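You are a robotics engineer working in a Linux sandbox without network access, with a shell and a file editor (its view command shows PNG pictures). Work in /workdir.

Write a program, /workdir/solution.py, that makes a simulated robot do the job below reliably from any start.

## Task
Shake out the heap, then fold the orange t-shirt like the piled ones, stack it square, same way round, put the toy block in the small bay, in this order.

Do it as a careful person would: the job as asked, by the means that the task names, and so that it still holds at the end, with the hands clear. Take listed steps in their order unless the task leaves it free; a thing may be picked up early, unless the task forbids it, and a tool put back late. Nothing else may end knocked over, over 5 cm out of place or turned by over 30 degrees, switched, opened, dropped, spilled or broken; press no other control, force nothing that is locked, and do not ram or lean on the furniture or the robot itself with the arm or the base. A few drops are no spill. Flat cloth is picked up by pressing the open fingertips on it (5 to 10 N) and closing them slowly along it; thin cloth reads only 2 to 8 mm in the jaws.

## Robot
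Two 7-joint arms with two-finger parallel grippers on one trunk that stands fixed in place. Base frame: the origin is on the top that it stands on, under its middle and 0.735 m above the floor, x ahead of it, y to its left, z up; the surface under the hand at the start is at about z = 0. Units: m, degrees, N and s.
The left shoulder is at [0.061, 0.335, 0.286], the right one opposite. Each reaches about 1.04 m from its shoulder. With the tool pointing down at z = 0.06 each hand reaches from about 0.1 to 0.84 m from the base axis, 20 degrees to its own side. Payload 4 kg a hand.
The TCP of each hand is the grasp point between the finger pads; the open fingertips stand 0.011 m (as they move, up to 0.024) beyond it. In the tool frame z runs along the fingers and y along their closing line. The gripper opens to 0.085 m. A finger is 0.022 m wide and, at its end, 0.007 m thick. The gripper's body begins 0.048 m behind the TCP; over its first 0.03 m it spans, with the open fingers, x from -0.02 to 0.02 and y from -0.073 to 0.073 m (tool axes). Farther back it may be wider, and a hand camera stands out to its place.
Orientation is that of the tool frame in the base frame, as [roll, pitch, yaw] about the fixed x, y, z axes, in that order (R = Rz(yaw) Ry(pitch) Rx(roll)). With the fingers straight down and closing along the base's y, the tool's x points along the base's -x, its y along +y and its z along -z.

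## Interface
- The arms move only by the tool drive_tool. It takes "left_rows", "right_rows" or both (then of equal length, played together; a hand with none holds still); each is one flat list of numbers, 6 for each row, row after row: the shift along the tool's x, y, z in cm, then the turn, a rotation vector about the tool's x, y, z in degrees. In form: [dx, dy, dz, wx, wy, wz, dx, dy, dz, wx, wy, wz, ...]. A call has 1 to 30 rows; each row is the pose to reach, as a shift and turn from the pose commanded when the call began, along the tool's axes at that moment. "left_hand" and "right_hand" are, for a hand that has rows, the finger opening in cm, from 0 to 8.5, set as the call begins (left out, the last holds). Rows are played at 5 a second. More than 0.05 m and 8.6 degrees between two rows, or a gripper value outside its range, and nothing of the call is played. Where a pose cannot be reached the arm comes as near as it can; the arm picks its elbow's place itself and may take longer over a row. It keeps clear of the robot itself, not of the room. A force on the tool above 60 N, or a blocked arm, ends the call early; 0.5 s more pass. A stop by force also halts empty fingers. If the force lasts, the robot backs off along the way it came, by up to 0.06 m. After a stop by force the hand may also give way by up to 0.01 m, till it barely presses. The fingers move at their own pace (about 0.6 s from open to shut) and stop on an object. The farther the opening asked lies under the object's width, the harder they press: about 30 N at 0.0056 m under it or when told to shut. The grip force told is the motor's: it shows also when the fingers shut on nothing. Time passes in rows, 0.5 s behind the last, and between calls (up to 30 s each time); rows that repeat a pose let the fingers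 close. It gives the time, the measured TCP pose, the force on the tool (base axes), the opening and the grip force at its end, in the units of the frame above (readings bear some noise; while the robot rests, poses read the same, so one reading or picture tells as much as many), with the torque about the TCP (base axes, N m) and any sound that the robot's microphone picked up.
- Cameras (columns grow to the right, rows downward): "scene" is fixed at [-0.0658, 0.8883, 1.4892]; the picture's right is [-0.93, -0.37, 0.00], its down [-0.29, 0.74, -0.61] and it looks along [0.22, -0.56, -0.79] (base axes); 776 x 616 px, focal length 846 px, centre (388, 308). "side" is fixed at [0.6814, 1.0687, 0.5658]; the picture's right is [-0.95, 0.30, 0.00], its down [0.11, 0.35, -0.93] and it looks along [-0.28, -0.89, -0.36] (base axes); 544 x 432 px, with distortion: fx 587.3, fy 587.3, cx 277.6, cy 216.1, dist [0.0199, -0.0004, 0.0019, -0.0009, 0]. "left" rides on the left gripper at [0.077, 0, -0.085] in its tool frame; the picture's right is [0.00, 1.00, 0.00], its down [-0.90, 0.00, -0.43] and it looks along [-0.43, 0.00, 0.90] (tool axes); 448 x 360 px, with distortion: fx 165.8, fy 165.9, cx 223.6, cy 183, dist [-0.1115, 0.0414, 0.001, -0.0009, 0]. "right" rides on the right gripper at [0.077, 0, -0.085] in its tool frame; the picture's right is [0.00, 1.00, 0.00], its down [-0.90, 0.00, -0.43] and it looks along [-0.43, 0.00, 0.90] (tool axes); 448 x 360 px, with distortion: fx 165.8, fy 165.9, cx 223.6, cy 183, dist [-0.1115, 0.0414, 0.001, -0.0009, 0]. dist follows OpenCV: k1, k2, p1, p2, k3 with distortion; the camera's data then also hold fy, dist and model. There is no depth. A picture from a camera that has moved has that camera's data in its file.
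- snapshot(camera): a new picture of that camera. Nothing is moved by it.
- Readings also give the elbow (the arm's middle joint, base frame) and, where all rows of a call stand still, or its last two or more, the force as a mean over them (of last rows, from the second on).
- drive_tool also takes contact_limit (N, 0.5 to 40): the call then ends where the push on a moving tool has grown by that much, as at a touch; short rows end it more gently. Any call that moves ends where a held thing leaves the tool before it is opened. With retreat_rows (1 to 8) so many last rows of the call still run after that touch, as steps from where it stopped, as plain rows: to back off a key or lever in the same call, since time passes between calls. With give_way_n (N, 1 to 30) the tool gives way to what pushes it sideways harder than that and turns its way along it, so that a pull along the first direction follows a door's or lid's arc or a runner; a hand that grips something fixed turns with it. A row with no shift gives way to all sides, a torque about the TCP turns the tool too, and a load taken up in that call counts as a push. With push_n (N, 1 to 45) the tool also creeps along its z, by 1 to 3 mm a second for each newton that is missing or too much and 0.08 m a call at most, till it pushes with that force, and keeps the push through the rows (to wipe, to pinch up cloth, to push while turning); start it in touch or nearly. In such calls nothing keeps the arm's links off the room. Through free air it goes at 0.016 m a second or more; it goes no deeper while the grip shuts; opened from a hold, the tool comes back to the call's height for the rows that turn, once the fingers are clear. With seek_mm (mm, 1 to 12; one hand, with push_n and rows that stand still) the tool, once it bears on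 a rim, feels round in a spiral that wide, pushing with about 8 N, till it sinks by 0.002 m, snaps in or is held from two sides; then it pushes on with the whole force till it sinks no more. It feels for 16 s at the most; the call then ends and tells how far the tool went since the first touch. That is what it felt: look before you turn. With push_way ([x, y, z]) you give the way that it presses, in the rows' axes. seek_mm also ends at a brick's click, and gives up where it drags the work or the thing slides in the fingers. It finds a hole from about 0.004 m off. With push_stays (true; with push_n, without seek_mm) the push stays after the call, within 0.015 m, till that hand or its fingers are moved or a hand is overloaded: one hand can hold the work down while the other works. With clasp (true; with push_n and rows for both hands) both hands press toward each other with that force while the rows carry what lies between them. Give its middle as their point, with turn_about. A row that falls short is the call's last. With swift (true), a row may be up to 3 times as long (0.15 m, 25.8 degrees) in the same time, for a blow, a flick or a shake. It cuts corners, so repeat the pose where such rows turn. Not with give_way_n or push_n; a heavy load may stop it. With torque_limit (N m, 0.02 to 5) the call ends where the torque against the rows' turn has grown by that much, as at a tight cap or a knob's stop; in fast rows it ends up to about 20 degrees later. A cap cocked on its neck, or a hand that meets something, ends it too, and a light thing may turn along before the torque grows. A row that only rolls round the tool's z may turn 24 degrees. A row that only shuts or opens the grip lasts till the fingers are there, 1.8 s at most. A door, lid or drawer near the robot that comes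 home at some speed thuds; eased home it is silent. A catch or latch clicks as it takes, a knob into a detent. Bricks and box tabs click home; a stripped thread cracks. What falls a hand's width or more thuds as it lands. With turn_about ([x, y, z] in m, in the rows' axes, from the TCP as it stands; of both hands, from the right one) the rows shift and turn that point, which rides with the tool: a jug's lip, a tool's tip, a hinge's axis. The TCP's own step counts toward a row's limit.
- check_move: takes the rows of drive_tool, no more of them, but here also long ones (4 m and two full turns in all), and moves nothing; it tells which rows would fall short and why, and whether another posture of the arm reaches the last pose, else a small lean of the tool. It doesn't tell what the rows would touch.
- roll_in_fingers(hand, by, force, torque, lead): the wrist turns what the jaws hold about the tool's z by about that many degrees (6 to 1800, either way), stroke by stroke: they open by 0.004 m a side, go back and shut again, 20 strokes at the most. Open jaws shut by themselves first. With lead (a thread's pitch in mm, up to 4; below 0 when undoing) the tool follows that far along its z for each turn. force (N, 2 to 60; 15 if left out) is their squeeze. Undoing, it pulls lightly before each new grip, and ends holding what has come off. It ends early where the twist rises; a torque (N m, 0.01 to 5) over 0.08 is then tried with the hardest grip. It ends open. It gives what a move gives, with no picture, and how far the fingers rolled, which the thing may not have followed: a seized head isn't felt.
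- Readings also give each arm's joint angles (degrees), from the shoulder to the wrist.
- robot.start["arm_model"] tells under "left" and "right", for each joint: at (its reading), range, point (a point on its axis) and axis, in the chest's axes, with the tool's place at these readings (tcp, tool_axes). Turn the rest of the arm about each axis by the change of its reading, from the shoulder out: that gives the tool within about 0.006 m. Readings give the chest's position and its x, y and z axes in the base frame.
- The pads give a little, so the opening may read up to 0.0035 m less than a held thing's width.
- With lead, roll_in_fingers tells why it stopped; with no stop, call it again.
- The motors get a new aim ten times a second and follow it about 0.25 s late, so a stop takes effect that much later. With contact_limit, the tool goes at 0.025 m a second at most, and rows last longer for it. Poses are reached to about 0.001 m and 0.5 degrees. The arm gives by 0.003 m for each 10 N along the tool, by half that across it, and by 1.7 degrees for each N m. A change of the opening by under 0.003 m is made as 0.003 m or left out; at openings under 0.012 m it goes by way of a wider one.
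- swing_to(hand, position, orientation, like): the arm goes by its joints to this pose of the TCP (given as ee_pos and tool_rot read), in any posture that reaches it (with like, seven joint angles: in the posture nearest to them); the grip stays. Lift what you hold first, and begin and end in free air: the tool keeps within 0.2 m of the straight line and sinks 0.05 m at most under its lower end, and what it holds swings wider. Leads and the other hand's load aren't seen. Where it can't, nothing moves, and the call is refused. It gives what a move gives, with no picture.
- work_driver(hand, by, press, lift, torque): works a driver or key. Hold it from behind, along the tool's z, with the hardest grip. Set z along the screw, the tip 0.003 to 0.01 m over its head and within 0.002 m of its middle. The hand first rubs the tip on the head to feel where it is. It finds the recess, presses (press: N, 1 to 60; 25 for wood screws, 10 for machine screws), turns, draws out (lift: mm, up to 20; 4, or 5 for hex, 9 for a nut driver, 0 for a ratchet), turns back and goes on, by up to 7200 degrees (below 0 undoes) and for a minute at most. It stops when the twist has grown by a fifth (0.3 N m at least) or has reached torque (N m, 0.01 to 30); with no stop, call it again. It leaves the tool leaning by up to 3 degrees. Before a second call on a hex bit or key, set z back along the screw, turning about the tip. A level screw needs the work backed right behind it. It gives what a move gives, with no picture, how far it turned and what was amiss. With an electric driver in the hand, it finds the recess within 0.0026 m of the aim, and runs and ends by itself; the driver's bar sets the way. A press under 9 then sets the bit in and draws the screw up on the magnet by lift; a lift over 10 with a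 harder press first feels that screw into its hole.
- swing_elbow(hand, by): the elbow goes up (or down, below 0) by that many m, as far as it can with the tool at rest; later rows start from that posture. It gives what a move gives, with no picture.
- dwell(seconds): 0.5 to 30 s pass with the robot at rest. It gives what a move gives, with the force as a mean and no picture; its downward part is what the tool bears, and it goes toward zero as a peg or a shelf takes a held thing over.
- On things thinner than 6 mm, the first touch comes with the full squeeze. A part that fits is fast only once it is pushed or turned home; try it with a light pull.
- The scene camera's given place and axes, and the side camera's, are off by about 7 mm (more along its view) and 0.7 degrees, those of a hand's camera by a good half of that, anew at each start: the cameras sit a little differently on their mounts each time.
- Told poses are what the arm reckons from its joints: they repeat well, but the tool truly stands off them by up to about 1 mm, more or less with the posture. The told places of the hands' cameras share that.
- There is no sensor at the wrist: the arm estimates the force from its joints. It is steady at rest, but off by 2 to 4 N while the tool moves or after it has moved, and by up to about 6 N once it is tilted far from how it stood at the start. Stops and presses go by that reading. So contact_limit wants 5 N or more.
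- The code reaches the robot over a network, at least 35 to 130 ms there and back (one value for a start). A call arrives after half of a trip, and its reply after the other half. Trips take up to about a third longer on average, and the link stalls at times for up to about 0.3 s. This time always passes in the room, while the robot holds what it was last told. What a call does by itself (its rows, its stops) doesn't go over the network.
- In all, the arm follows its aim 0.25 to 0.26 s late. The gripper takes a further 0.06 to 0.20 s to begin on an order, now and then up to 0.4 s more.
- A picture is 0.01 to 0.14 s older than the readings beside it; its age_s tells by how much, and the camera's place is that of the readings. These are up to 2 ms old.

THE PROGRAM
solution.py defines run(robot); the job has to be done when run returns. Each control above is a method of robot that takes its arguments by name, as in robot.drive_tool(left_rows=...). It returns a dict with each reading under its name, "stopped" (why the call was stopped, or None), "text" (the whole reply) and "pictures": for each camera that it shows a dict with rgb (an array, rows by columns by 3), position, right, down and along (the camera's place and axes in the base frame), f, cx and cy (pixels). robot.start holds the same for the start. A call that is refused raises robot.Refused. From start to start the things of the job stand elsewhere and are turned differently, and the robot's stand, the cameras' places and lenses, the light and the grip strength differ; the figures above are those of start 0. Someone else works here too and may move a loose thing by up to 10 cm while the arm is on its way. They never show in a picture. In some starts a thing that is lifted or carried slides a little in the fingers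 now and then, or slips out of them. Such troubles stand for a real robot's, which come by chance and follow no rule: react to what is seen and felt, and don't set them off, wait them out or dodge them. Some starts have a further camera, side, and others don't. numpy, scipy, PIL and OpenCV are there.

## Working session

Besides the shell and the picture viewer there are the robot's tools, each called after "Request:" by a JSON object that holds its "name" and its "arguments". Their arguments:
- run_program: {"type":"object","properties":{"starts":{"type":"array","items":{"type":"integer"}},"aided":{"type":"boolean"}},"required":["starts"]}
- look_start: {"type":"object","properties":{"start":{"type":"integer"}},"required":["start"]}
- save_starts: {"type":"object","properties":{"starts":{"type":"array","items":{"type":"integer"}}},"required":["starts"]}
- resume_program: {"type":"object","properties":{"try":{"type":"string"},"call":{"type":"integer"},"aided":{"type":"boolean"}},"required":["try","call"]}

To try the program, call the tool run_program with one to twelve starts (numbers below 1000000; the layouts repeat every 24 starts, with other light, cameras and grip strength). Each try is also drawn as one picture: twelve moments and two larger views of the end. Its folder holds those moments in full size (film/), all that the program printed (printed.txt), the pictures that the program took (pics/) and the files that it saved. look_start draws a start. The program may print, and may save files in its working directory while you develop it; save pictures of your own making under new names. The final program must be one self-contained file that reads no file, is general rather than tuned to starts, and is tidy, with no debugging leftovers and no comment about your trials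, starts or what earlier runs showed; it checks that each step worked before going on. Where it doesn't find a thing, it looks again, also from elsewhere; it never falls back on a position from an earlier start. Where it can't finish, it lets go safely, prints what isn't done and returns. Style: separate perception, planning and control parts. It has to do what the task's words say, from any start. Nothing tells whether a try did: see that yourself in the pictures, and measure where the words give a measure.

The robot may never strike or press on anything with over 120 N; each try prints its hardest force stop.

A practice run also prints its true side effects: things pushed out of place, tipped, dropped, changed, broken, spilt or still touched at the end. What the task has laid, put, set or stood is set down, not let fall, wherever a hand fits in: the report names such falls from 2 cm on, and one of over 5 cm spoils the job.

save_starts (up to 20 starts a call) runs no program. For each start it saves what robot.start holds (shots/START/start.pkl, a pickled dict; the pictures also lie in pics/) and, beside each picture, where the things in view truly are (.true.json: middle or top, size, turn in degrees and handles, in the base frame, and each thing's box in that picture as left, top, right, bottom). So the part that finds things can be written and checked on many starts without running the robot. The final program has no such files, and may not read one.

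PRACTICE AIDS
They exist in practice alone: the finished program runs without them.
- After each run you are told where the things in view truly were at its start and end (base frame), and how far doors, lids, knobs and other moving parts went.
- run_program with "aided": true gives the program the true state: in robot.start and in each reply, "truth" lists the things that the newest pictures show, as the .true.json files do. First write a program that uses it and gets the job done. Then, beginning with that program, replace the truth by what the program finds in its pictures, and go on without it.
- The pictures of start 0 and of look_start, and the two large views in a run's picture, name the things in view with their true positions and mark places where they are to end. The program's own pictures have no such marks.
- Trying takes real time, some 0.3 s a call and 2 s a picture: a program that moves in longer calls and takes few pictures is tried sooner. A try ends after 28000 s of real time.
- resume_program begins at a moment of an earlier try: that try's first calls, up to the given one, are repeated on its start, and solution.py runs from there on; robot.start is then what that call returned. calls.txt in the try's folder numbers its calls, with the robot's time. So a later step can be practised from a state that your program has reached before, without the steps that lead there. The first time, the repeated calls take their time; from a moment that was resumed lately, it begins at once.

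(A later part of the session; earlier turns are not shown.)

```bash
cd /workdir && cat src/d_ctl.py src/e_job.py
```

```text
# ----------------------------------------------------------------- control

class Arms:
    """Plays planned motions on the robot and keeps its latest readings."""

    ROWS_A_CALL = 14

    def __init__(self, robot):
        self.robot, self.reading = robot, robot.start
        self.pose, self.aim, self.holding = {}, {}, ()
        for hand in HANDS:
            heading = bearing(hand, self.measured(hand)[0][:2]) - SIDE[hand] * self.joints(hand)[6]
            self.pose[hand] = np.array([0, 0, 0, heading, 0, 0])
        self.adopt_measured()

    def measured(self, hand):
        return (np.array(self.reading[hand + "_ee_pos"], float),
                Rotation.from_euler("xyz", self.reading[hand + "_tool_rot"], degrees=True).as_matrix())

    def joints(self, hand):
        return self.reading[hand + "_joint angles"]

    def opening(self, hand):
        return self.reading[hand + "_grip_width"]

    def view(self, camera):
        return View(self.robot.snapshot(camera=camera)["pictures"][camera], self.opening(camera) if camera in HANDS else None)

    def adopt_measured(self, hands=HANDS):
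        """Go on from where the hands really are."""
        for hand in hands:
            tcp, axes = self.aim[hand] = self.measured(hand)
            lean = normalised(axes[:2, 2]) * math.degrees(math.acos(min(1, -axes[2, 2])))
            pose = np.r_[tcp + TCP_TO_TIP * axes[:, 2], self.pose[hand][3], lean]
            turn = tool_axes(pose).T @ axes
            pose[3] -= heading_of(turn[:2, 0])
            pose[2] -= fingertip(pose, axes)[2] - pose[2]
            self.pose[hand] = pose

    def raise_elbows(self):
        """The plans count on the elbows being up; on their own they drift sideways."""
        for hand in HANDS:
            tcp, axes = self.measured(hand)
            toward = normalised(tcp - (WRIST_TO_TIP - TCP_TO_TIP) * axes[:, 2] - SHOULDER[hand])
            across = normalised(np.cross((0, 0, 1), toward))
            elbow = np.array(self.reading[hand + "_elbow"]) - SHOULDER[hand]
            out, up = elbow @ across, elbow @ np.cross(toward, across)
            if abs(out) > 0.08 and self.pose[hand][2] > 0.03:
                rise = (math.hypot(out, up) - up) * np.linalg.norm(toward[:2])
                with contextlib.suppress(self.robot.Refused):
                    self.reading = self.robot.swing_elbow(hand=hand, by=round(max(rise, 0.02), 3))
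                    self.aim[hand] = self.measured(hand)

    def untangle(self):
        """Bring an arm whose shoulder or wrist has flipped over back into its usual posture."""
        for hand in HANDS:
            joints, (tcp, _) = self.joints(hand), self.measured(hand)
            if joints[1] < -12 or abs(joints[2]) > 130 or abs(joints[4]) > 100:
                turn = bearing(hand, tcp[:2])
                usual = [-SIDE[hand] * turn, 25, 0, 85, 0, 75, -SIDE[hand] * (self.pose[hand][3] - turn)]
                with contextlib.suppress(self.robot.Refused):
                    self.reading = self.robot.swing_to(hand=hand, position=tcp.tolist(), like=np.clip(usual, -170, 170).tolist(),
                                                       orientation=list(self.reading[hand + "_tool_rot"]))
                    self.adopt_measured([hand])

    def drive(self, paths, **options):
        """Pass these poses in one call, one a row. Only a call that feels its way may end early."""
        aims = {}
        for hand in HANDS:
            poses = np.array(paths[hand])
            axes = tool_axes(poses)
            tcp = fingertip(poses, axes) - TCP_TO_TIP * axes[:, :, 2]
            origin, frame = self.aim[hand]
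            turns = Rotation.from_matrix(frame.T @ axes).as_rotvec(degrees=True)
            options[hand + "_rows"] = np.c_[100 * (tcp - origin) @ frame, turns].round(4).ravel().tolist()
            aims[hand] = poses[-1], (tcp[-1], axes[-1])
        self.reading = self.robot.drive_tool(**options)
        for hand in HANDS:
            self.pose[hand], self.aim[hand] = aims[hand]
        astray = max(np.linalg.norm(self.measured(hand)[0] - self.aim[hand][0]) for hand in HANDS)
        if self.reading["stopped"] or astray > 0.015:
            self.adopt_measured()
            if "contact_limit" not in options or astray > 0.015:
                raise Setback(self.reading["stopped"] or "a hand fell short of its path")

    def rows(self, motion):
        paths = {hand: [self.pose[hand]] for hand in HANDS}
        for beat in motion:
            turn = 24 if beat.pace == SWIFT else 8
            changes = {hand: beat.ways[hand] - paths[hand][-1] for hand in HANDS}
            count = max(max(np.linalg.norm(change[:3]) / beat.pace, np.linalg.norm(change[3:]) * 1.15 / turn)
                        for change in changes.values())
            count = max(1, math.ceil(count - 1e-6))
            for hand, change in changes.items():
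                paths[hand] += [paths[hand][-1] + change * (k + 1) / count for k in range(count)]
        return {hand: path[1:] for hand, path in paths.items()}

    def set_grip(self, hands, opening, sink=0.0):
        paths = {hand: [self.pose[hand] - (0, 0, sink * (hand in hands), 0, 0, 0)] for hand in HANDS}
        self.drive(paths, **{hand + "_hand": 100 * opening for hand in hands})

    def empty(self, hands):
        return [hand for hand in hands if self.opening(hand) < 0.0005]

    def shut(self, hands, opening):
        """Shut the fingers; those that get nothing try again a little lower."""
        self.set_grip(hands, 0)
        for _ in range(2):
            missed = self.empty(hands)
            if missed and opening < 0.06:
                self.set_grip(missed, opening, sink=-0.008)
                self.set_grip(missed, opening, sink=0.0097)
                self.set_grip(missed, 0)
        if self.empty(hands):
            raise Setback("the fingers shut on nothing")
        self.holding = hands

    def play(self, motion, hands=HANDS):
        """Go through the beats in runs of the same grip and manner, watching what these hands hold."""
        def manner(beat):
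            return {"swift": True} if beat.pace == SWIFT else {"contact_limit": 8} if beat.pace == FEEL else {}
        runs, opening, flying = [], 0, False
        for beat in motion:
            if runs and beat.grip is None and runs[-1][0].grip != 0 and manner(beat) == manner(runs[-1][0]):
                runs[-1].append(beat)
            else:
                runs.append([beat])
        for run in runs:
            options = manner(run[0])
            if run[0].grip == 0:
                self.shut(hands, opening)
                continue
            if run[0].grip:
                opening, self.holding = run[0].grip, ()
                options.update({hand + "_hand": 100 * opening for hand in hands})
            paths = self.rows(run)
            count = len(paths["left"])
            for part in np.array_split(range(count), math.ceil(count / self.ROWS_A_CALL)):
                if not flying:
                    self.raise_elbows()
                self.drive({hand: [paths[hand][k] for k in part] for hand in HANDS}, **options)
                flying = "swift" in options
                if self.empty(self.holding):
                    raise Setback("what was held has slipped out of the fingers")

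    def let_go(self):
        """Set down whatever is still held, open the fingers and lift the hands clear."""
        def shift(heights, **beat):
            poses = {hand: np.r_[pose[:2], heights.get(hand, pose[2]), pose[3:]] for hand, pose in self.pose.items()}
            with contextlib.suppress(Setback, self.robot.Refused):
                self.play([Beat(poses, **beat)])
        held, self.holding = [hand for hand in self.holding if not self.empty([hand])], ()
        if held:
            shift({hand: min(self.pose[hand][2], 0.1) for hand in held})
            shift({hand: min(self.pose[hand][2], BLOCK_GRIP) for hand in held}, pace=FEEL)
        shift({}, grip=max(0.03, *(min(self.opening(hand) + 0.015, 0.08) for hand in HANDS)))
        shift({hand: max(self.pose[hand][2], 0.12) for hand in HANDS})

# --------------------------------------------------------------------- job

class Job:
    """The steps in their order. Each has a check by eye and is repeated while the check fails."""

    def __init__(self, robot):
        self.arms, self.troubles = Arms(robot), (Setback, robot.Refused)
        self.first_views = [View(picture, self.arms.opening(name) if name in HANDS else None)
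                            for name, picture in robot.start["pictures"].items()]
        self.fixed_cameras = [name for name in robot.start["pictures"] if name not in HANDS]
        self.room = self.views = self.heap = self.laid = self.place = self.shirt = self.folded = None
        self.pile = self.tray = self.block = self.outline = None
        self.on_pile = False

    def steps(self):
        return [("finding the things", self.is_surveyed, self.survey, 3),
                ("shaking out the shirt", self.is_spread, self.shake_out, 3),
                ("opening its shoulders", self.is_open, self.open_collar, 3),
                ("folding its sides", self.is_narrow, self.fold_sides, 3),
                ("folding it in half", self.is_halved, self.fold_in_half, 2),
                ("stacking it", self.is_stacked, self.stack, 2),
                ("putting the block in the small bay", self.is_tidy, self.put_block_away, 6)]

    def persist(self, check, act, tries):
        """Returns why the step is not done, or None."""
        reason = None
        for tries_left in range(tries, -1, -1):
            try:
                if check():
                    return None
                if tries_left:
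                    reason = "it does not look right"
                    act()
            except self.troubles as trouble:
                reason, self.views = str(trouble), None
                self.arms.let_go()
        return reason

    def move(self, choices, hands=HANDS):
        strain, motion = plan_motion(self.room, choices, self.arms.pose)
        if strain > 80:
            raise Setback("the arms have no clear way")
        self.views = None
        self.arms.play(motion, hands)

    def look(self, frame):
        """Both hands' views from above a place; they stay good until something is moved."""
        if self.views is None:
            self.move(overview(frame.origin, frame.heading))
            self.arms.untangle()
            self.views = {hand: self.arms.view(hand) for hand in HANDS}
        return self.views

    def look_closely(self, hand, frame, height, alone=False):
        choices = camera_over(hand, frame.origin, frame.heading, height)
        self.move(with_other_aside(self.room, hand, choices) if alone else choices, [hand])
        self.arms.untangle()
        return self.arms.view(hand)

    def look_around(self):
        return [self.arms.view(camera) for camera in self.fixed_cameras + list(HANDS)]

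    def see_shirt(self, height):
        self.outline = cloth_outline(self.look(self.place).values(), self.place.origin, height)
        return self.outline

    def see_pile(self, place):
        for _ in range(3):
            self.room.widen(place.origin, 0.16)
            view = self.look_closely("right", place, 0.3)
            pile = find_pile(view)
            if pile:
                self.pile, self.tray = pile, find_tray(view, pile)
                self.room.widen(self.tray.corners(), 0.045)
                return view
            middle = spot([view], TEAL)
            place = Frame(found(middle if middle is not None else spot(self.look_around(), TEAL), "pile"), place.heading)
        raise Setback("the pile is not in sight")

    def is_surveyed(self):
        return self.laid is not None

    def survey(self):
        self.arms.untangle()
        views = self.first_views if self.room is None else self.look_around()
        heap = found(spot(views, ORANGE), "heap")
        wall = find_back_wall(views) or Frame(heap + 0.15 * normalised(heap), heading_of(heap))
        right_hand = self.arms.pose["right"][:2]
        self.room = Room(wall, right_hand)
        ahead, left = wall.local(heap)
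        self.heap = Frame(wall.at(min(ahead, -0.3), left), wall.heading)
        views = views + list(self.look(self.heap).values())
        cloth = found(find_cloth(self.views.values(), TABLE_GRID, 0.005), "heap")
        self.room = Room(found(find_back_wall(views), "back wall"), right_hand)
        self.block = found(find_block(views, self.room.wall), "block")
        views.append(self.see_pile(Frame(found(spot(views, TEAL), "pile"), wall.heading)))
        self.room.note("block", self.block, BLOCK_SIZE)
        self.room.note("pile", self.pile, PILE_TOP)
        solids = [self.tray, self.block, Box((0, 0), 0, 0.14, 0.18)] + [Box(SHOULDER[hand], 0, 0.1, 0.1) for hand in HANDS]
        self.laid = choose_work_place(self.room, free_room([view for view in views if view.on_hand], cloth, solids))

    def is_spread(self):
        if self.place is None:
            return False
        self.shirt = Spread(self.see_shirt(0.004), self.laid.heading)
        return abs(self.shirt.width - BODY_WIDTH) < 0.04 and self.shirt.length > 0.23

    def shake_out(self):
        corners = find_sleeves(self.look(self.heap), self.heap.origin, self.heap.heading)
        self.place = Frame(self.laid.at(-0.17), self.laid.heading)
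        self.move([shake_out(corners, self.laid)])

    def is_open(self):
        self.shirt = Spread(self.see_shirt(0.004), self.shirt.frame.heading)
        self.place = Frame(self.shirt.frame.at(-0.21), self.shirt.frame.heading)
        return self.shirt.length > 0.37

    def open_collar(self):
        seams = {hand: found(flap_edge(self.views[hand], self.shirt.top, TUNE["flap_half"] * SIDE[hand]), "shoulder seam")
                 for hand in HANDS}
        self.move(open_collar(self.shirt.frame, self.shirt.top, seams))

    def unfolded_sides(self):
        return [sign for sign in (1, -1) if abs(self.shirt.cuff(sign)[1]) > FOLD_WIDTH / 2 + 0.04]

    def is_narrow(self):
        self.shirt.local = self.shirt.frame.local(self.see_shirt(0.006))
        return not self.unfolded_sides()

    def fold_sides(self):
        for sign in self.unfolded_sides():
            self.move(fold_side(self.shirt.frame, sign, self.shirt.side(sign, -0.025), self.shirt.cuff(sign)))

    def is_halved(self):
        self.folded = fitted_box(self.see_shirt(0.012), self.place.heading)
        return self.folded.length < 0.26

    def fold_in_half(self):
        strip = self.folded
        shoulders = {hand: (0.003 - end_of(self.outline, strip, -1, 0.068 * SIDE[hand]), 0.068 * SIDE[hand]) for hand in HANDS}
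        self.place = Frame(strip.at(0.1), strip.heading)
        self.move(fold_in_half(strip, shoulders))

    def is_stacked(self):
        if not self.on_pile:
            return False
        view = self.look_closely("right", self.pile, 0.3, alone=True)
        self.tray = find_tray(view, self.pile)
        self.outline = cloth_outline([view], self.pile.origin, PILE_TOP + 0.012)
        self.folded = fitted_box(self.outline, self.pile.heading)
        return True

    def stack(self):
        self.see_pile(self.pile)
        del self.room.things["pile"]
        reaches = {hand: end_of(self.outline, self.folded, TUNE["carry_end"], TUNE["carry_half"] * SIDE[hand]) for hand in HANDS}
        self.move(stack(self.folded, reaches, self.pile, 0.0))
        self.on_pile = True
        self.room.note("pile", self.pile, PILE_TOP + 0.025)

    def bay(self):
        return Frame(self.tray.at(self.tray.length / 2 - BAY_INSET), self.tray.heading)

    def is_tidy(self):
        return self.block is None and block_is_in(self.look_closely("right", self.bay(), 0.2, alone=True), self.bay())

    def put_block_away(self):
        self.room.things.pop("block", None)
        bay = self.bay()
        self.block = self.block or found(find_block(self.look_around(), self.room.wall), "block")
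        cost, hand = min((block_hold(self.room, hand, [self.block, bay])[0], hand) for hand in HANDS)
        side = np.sign(bay.local(self.block.origin)[1])
        target, route, floor = bay, [bay.at(0, 0.19 * side), bay.origin], BAY_FLOOR
        if cost > 12 and np.linalg.norm(self.block.origin - self.place.origin) > 0.1:
            target, route, floor = self.place, [self.place.origin], 0.0
            hand = min(HANDS, key=lambda hand: block_hold(self.room, hand, [self.block, target])[0])
        view = self.look_closely(hand, Frame(self.block.origin, bearing(hand, self.block.origin)), 0.14, alone=True)
        self.block = None
        block = found(find_block([view], self.room.wall), "block")
        beats = move_block(hand, block, route, floor, *block_hold(self.room, hand, [block, target])[1:])
        self.move(with_other_aside(self.room, hand, [beats]), [hand])
        if target is not bay:
            self.block = target


def found(thing, name):
    if thing is None:
        raise Setback(f"the {name} is not in sight")
    return thing


def run(robot):
    job = Job(robot)
    steps = job.steps()
    for number, (name, check, act, tries) in enumerate(steps):
        reason = job.persist(check, act, tries)
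        if reason:
            print(f"Stopped at {name}: {reason}. Not done:", "; ".join(step[0] for step in steps[number:]))
            return
    print("The shirt is folded and stacked, and the block is in the small bay.")
```

```bash
cd /workdir && cat exp/dbg.py exp/vary10.py && cat tools/s.py && cat tools/stages.py && ls runs | tail -14 && ls runs/010_start288
```

```text
# ================= practice wrapper (not part of the final program)
import os, re, pickle, time, traceback
_log = open('log.txt', 'w')
def log(*a):
    _log.write(' '.join(str(x) for x in a) + '\n'); _log.flush()
np.set_printoptions(precision=3, suppress=True, linewidth=200)

class Tap:
    def __init__(s, robot):
        s.r = robot; s.start = robot.start; s.Refused = robot.Refused; s.tag = 'x'; s.truth = {}; s.n = 0; s.note(robot.start); s.used = {}
    def note(s, r):
        t = r.get('truth') or []
        for th in (t.get('things', t) if isinstance(t, dict) else t):
            old = s.truth.get(th['name']); s.truth[th['name']] = th
            if old and 'centre' in th and 'orange' not in th['name'] and np.abs(np.subtract(old['centre'], th['centre'])).max() > 0.003: log('  MOVED', th['name'], old['centre'], th['centre'], th.get('yaw'), th.get('tilt'))
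            if 'orange' in th['name'] and (not old or old['centre'] != th['centre']): log('  truth', th['centre'], th['own_corners'], th['neck'], th['lies_open'], th['top_z'])
    def snapshot(s, camera):
        r = s.r.snapshot(camera=camera); s.n += 1; s.note(r); key = (s.tag, camera); s.used[key] = k = s.used.get(key, -1) + 1
        name = '%s%s_%s' % (s.tag, 'abcdefghijklmnopqrstuvwxyz'[k % 26] if k else '', camera); log('   #%d snap' % s.n, name)
        pickle.dump(r['pictures'][camera], open(name + '.pkl', 'wb')); return r
    def __getattr__(s, name):
        def call(**k):
            t = time.time()
            try: r = getattr(s.r, name)(**k)
            except s.Refused as e: log('   REFUSED', name, {a: b for a, b in k.items() if 'rows' not in a}, str(e)[:300]); raise
            s.n += 1
            log('   #%d' % s.n, name, len(k.get('left_rows', [])) // 6, {a: (round(b, 3) if isinstance(b, float) else b) for a, b in k.items() if 'rows' not in a}, 't', r.get('time_s'), 'real %.0f' % (time.time() - t), r.get('stopped'))
            if 'left_ee_pos' in r:
                for h in HANDS: log('     ', h[0], r[h + '_ee_pos'], r[h + '_contact_force'], 'w', r[h + '_grip_width'], r[h + '_gripper_force'], np.round(r[h + '_joint angles']).astype(int))
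            extra = [l for l in r['text'].split('\n') if l and not l.startswith(('left_', 'right_', 'time_s', 'chest')) and 'joints allow' not in l]
            if extra: log('      !', extra)
            return r
        return call

def F(f): return 'None' if f is None else '%s %.1f' % (f.origin, f.heading) + (' %.3f x %.3f' % (f.length, f.width) if hasattr(f, 'length') else '')

def explain(room, motion):
    g = globals(); real = g['penalty']; out = []
    names = 'far near j6 j7 az j2 shelf back side table fixed'.split()
    for k, b in enumerate(motion):
        B = {}; row = []
        for h in HANDS:
            got = []; g['penalty'] = lambda x: (got.append(float(np.max(x))), real(x))[1]
            B[h] = room.posture(h, b.ways[h][None])[0][0]; g['penalty'] = real
            row += ['%s.%s %.3f' % (h[0], n, v) for n, v in zip(names, got) if v > 0.008]
        d = np.linalg.norm(B['left'][:, None] - B['right'], axis=2) - RADII[:, None] - RADII
        if d.min() < 0.012: row.append('pair%s %.3f' % (list(map(int, np.unravel_index(d.argmin(), d.shape))), d.min()))
        if row: out.append('%d%s:' % (k, '*' if b.grip == 0 else '') + ' '.join(row))
    if out: log('     ?', ' | '.join(out))

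_plan_motion, _run, TAP = plan_motion, run, None
def plan_motion(room, choices, start):
    worst, motion = _plan_motion(room, choices, start); log(TAP.tag, 'strain %.1f' % worst); explain(room, motion)
    for h in HANDS: log('    ', h[0], ' '.join('%d:%d,%d' % (b.ways[h][3], *np.rint(b.ways[h][4:])) + ('*' if b.grip == 0 else '') for b in motion))
    return worst, motion

TAGS = dict(survey='sv', shake_out='heap', is_spread='s1', open_collar='flap', is_open='s2', fold_sides='side', is_narrow='s3', fold_in_half='half', is_halved='s4',
            stack='stack', is_stacked='s5', put_block_away='block', is_tidy='s6')
def traced(name):
    inner = getattr(Job, name)
    def outer(job, *a):
        TAP.tag = TAGS[name]; t0 = time.process_time()
        try: r = inner(job, *a)
        except Setback as e: log('SETBACK', name, e); raise
        T = TAP.truth; note = ''
        if name == 'survey':
            note = ['wall', F(job.room.wall), 'side %.3f' % (job.room.wall.at(0, job.room.side_wall)[1]), 'block', F(job.block), 'pile', F(job.pile), 'tray', F(job.tray), 'laid', F(job.laid)]
        if name in ('is_spread', 'is_open') and job.shirt: s = job.shirt; note = [F(s.frame), 'w %.3f len %.3f' % (s.width, s.length), F(s.top), s.cuff(1), s.cuff(-1)]
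        if name == 'is_narrow': note = [job.shirt.cuff(1), job.shirt.cuff(-1)]
        if name in ('is_halved', 'is_stacked') and job.folded:
            loc = job.folded.local(job.outline); note = [F(job.folded), 'all', np.ptp(loc, axis=0), 'widths', np.array([np.ptp(loc[abs(loc[:, 0] - a * job.folded.length) < 0.005, 1]) if (abs(loc[:, 0] - a * job.folded.length) < 0.005).any() else 0 for a in np.linspace(-0.42, 0.42, 6)])]
            if name == 'is_stacked': note += ['off', job.pile.local(job.folded.origin), '%.1f' % wrap(job.folded.heading - job.pile.heading)]
        if name in ('survey', 'stack') and 'folded teal t-shirt' in T:
            t = T['folded teal t-shirt']; P = Frame(t['centre'], t['yaw'] + 90); note = list(note) + ['pile err', P.local(job.pile.origin), '%.1f' % wrap(job.pile.heading - P.heading), 'bay err', job.bay().origin - T['small bay']['top'][:2]]
        log('=', name, r, *note, 'cpu %.1f' % (time.process_time() - t0)); return r
    setattr(Job, name, outer)
for _name in TAGS: traced(_name)

def run(robot):
    global TAP
    m = re.search(r'start(\d+)', os.getcwd()); number = int(m.group(1)) if m else 0
    TAP = Tap(robot); VARY(number // 24 % 12); log('tune', TUNE)
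    try: _run(TAP)
    except Exception: log('CRASH', traceback.format_exc()); print('crash')

def VARY(k):
    V = [(-1, 12, .04, .026, .001, .008, 15, 0), (-1, 12, .04, .026, .001, .012, 25, 1), (-1, 0, .04, .03, .004, .008, 15, 1), (-1, 20, .035, .022, .002, .008, 25, 0),
         (-1, 12, .05, .036, .001, .012, 5, 0), (-1, 20, .04, .028, .003, .012, 15, 2), (-1, 8, .035, .02, .002, .006, 25, 2), (-1, 12, .04, .03, .005, .010, 15, 1),
         (1, 12, .05, .038, .001, .010, 15, 0), (1, 15, .06, .048, .001, .012, 5, 0), (1, 20, .045, .034, .002, .010, 15, 1), (1, 10, .055, .043, -.001, .012, 5, 1)][k]
    for n, v in zip('end tilt open bite press land lean'.split(), V): TUNE['carry_' + n] = v
    TUNE['carry_stroke'] = (((0, 0), (0.002, 0), (0.02, 0.004), (0.035, 0.05)), ((0, 0), (0.002, 0), (0.02, 0.012), (0.03, 0.05)), ((0, 0), (0.002, 0), (0.006, 0.05)))[V[7]]
from tools.v import *
import json,time
def mod(parts=('a_head','b_see')):
    g={}; exec(compile(''.join(open(f'/workdir/src/{p}.py').read() for p in parts),'src','exec'),g)
    import types; return types.SimpleNamespace(**g)
def truth(i):
    T={}
    for f in glob.glob(f'/workdir/shots/{i}/pics/*.true.json'):
        for t in json.load(open(f))['things']: T[t['name']]=t
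    return T
def start(i): return pk(f'/workdir/shots/{i}/start.pkl')
"""python -m tools.stages RUN tags [starts]: overhead views of the shirt at the tagged looks."""
from tools.s import *
S=mod()
def fused(d,tag,size=0.56,res=0.002,z=0.005,heading=None,centre=None):
    P=[pk(f) for f in sorted(glob.glob(f'{d}/{tag}_left.pkl')+glob.glob(f'{d}/{tag}_right.pkl'))]
    if not P: return None
    V=[S.View(p,0.03) for p in P]
    if centre is None:
        m=S.find_cloth(V,S.TABLE_GRID,z); centre=S.TABLE_GRID.points[m].mean(0) if m is not None else np.mean([p['position'][:2] for p in P],0)
    if heading is None: heading=S.heading_of(P[0]['position']-P[1]['position'])-90 if len(P)>1 else 0
    size=np.broadcast_to(size,2)
    g=S.Grid(S.Box(centre,heading,*size),res); X=np.dstack([g.points,np.full(g.points.shape[:2],z)]); out=np.zeros(X.shape); best=np.full(X.shape[:2],9.)
    for v in V:
        u,w=v.project(X); im=cv2.remap(v.camera['rgb'].astype(np.float32),u,w,cv2.INTER_CUBIC)*np.median(v.image/(v.camera['rgb']+4.),axis=(0,1))
        dist=np.linalg.norm(X-v.position,axis=2)+(cv2.remap(v.clear,u,w,cv2.INTER_LINEAR)<0.99)-0.15*(v is V[-1]); k=dist<best; out[k]=im[k]; best=np.minimum(best,dist)
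    return np.ascontiguousarray(np.clip(out*235,0,255).astype(np.uint8)[::-1,::-1,::-1])
if __name__=='__main__':
    run=int(sys.argv[1]); tags=sys.argv[2].split(','); res=float(sys.argv[3]); cols=int(sys.argv[4]); only=sys.argv[5:]
    ims=[];lab=[]
    for t in tags:
        for d in dirs(run):
            n=d.split('start')[-1]
            if only and n not in only: continue
            small=t[:2] in ('s4','s5','he')
            o=fused(d,t,0.34 if small else 0.54,res*(0.34/0.54 if small else 1),z=0.06 if t[:2]=='s5' else 0.015 if t[:2]=='s4' else 0.005)
            if o is not None: ims.append(o); lab.append(n+' '+t)
    cv2.imwrite('out/a.png',mont(ims,cols,1.0,lab))
009_start80
009_start99
010_start288
010_start313
010_start338
010_start367
010_start393
010_start431
010_start449
010_start466
010_start485
010_start516
010_start548
010_start573
block_left.pkl
block_right.pkl
block_scene.pkl
block_side.pkl
blockb_left.pkl
blockb_right.pkl
blockb_scene.pkl
blockb_side.pkl
blockc_left.pkl
blockc_right.pkl
blockc_scene.pkl
blockc_side.pkl
blockd_left.pkl
blockd_right.pkl
blockd_scene.pkl
blockd_side.pkl
blocke_left.pkl
blocke_right.pkl
blocke_scene.pkl
blocke_side.pkl
blockf_right.pkl
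blockg_right.pkl
blockh_right.pkl
blocki_right.pkl
blockj_right.pkl
blockk_right.pkl
calls.txt
film
film.png
heap_left.pkl
heap_right.pkl
log.txt
pics
printed.txt
s1_left.pkl
s1_right.pkl
s2_left.pkl
s2_right.pkl
s3_left.pkl
s3_right.pkl
s4_left.pkl
s4_right.pkl
s5_right.pkl
s6_right.pkl
s6b_right.pkl
s6c_right.pkl
s6d_right.pkl
s6e_right.pkl
s6f_right.pkl
solution.py
stack_right.pkl
sv_left.pkl
sv_right.pkl
svb_right.pkl
```

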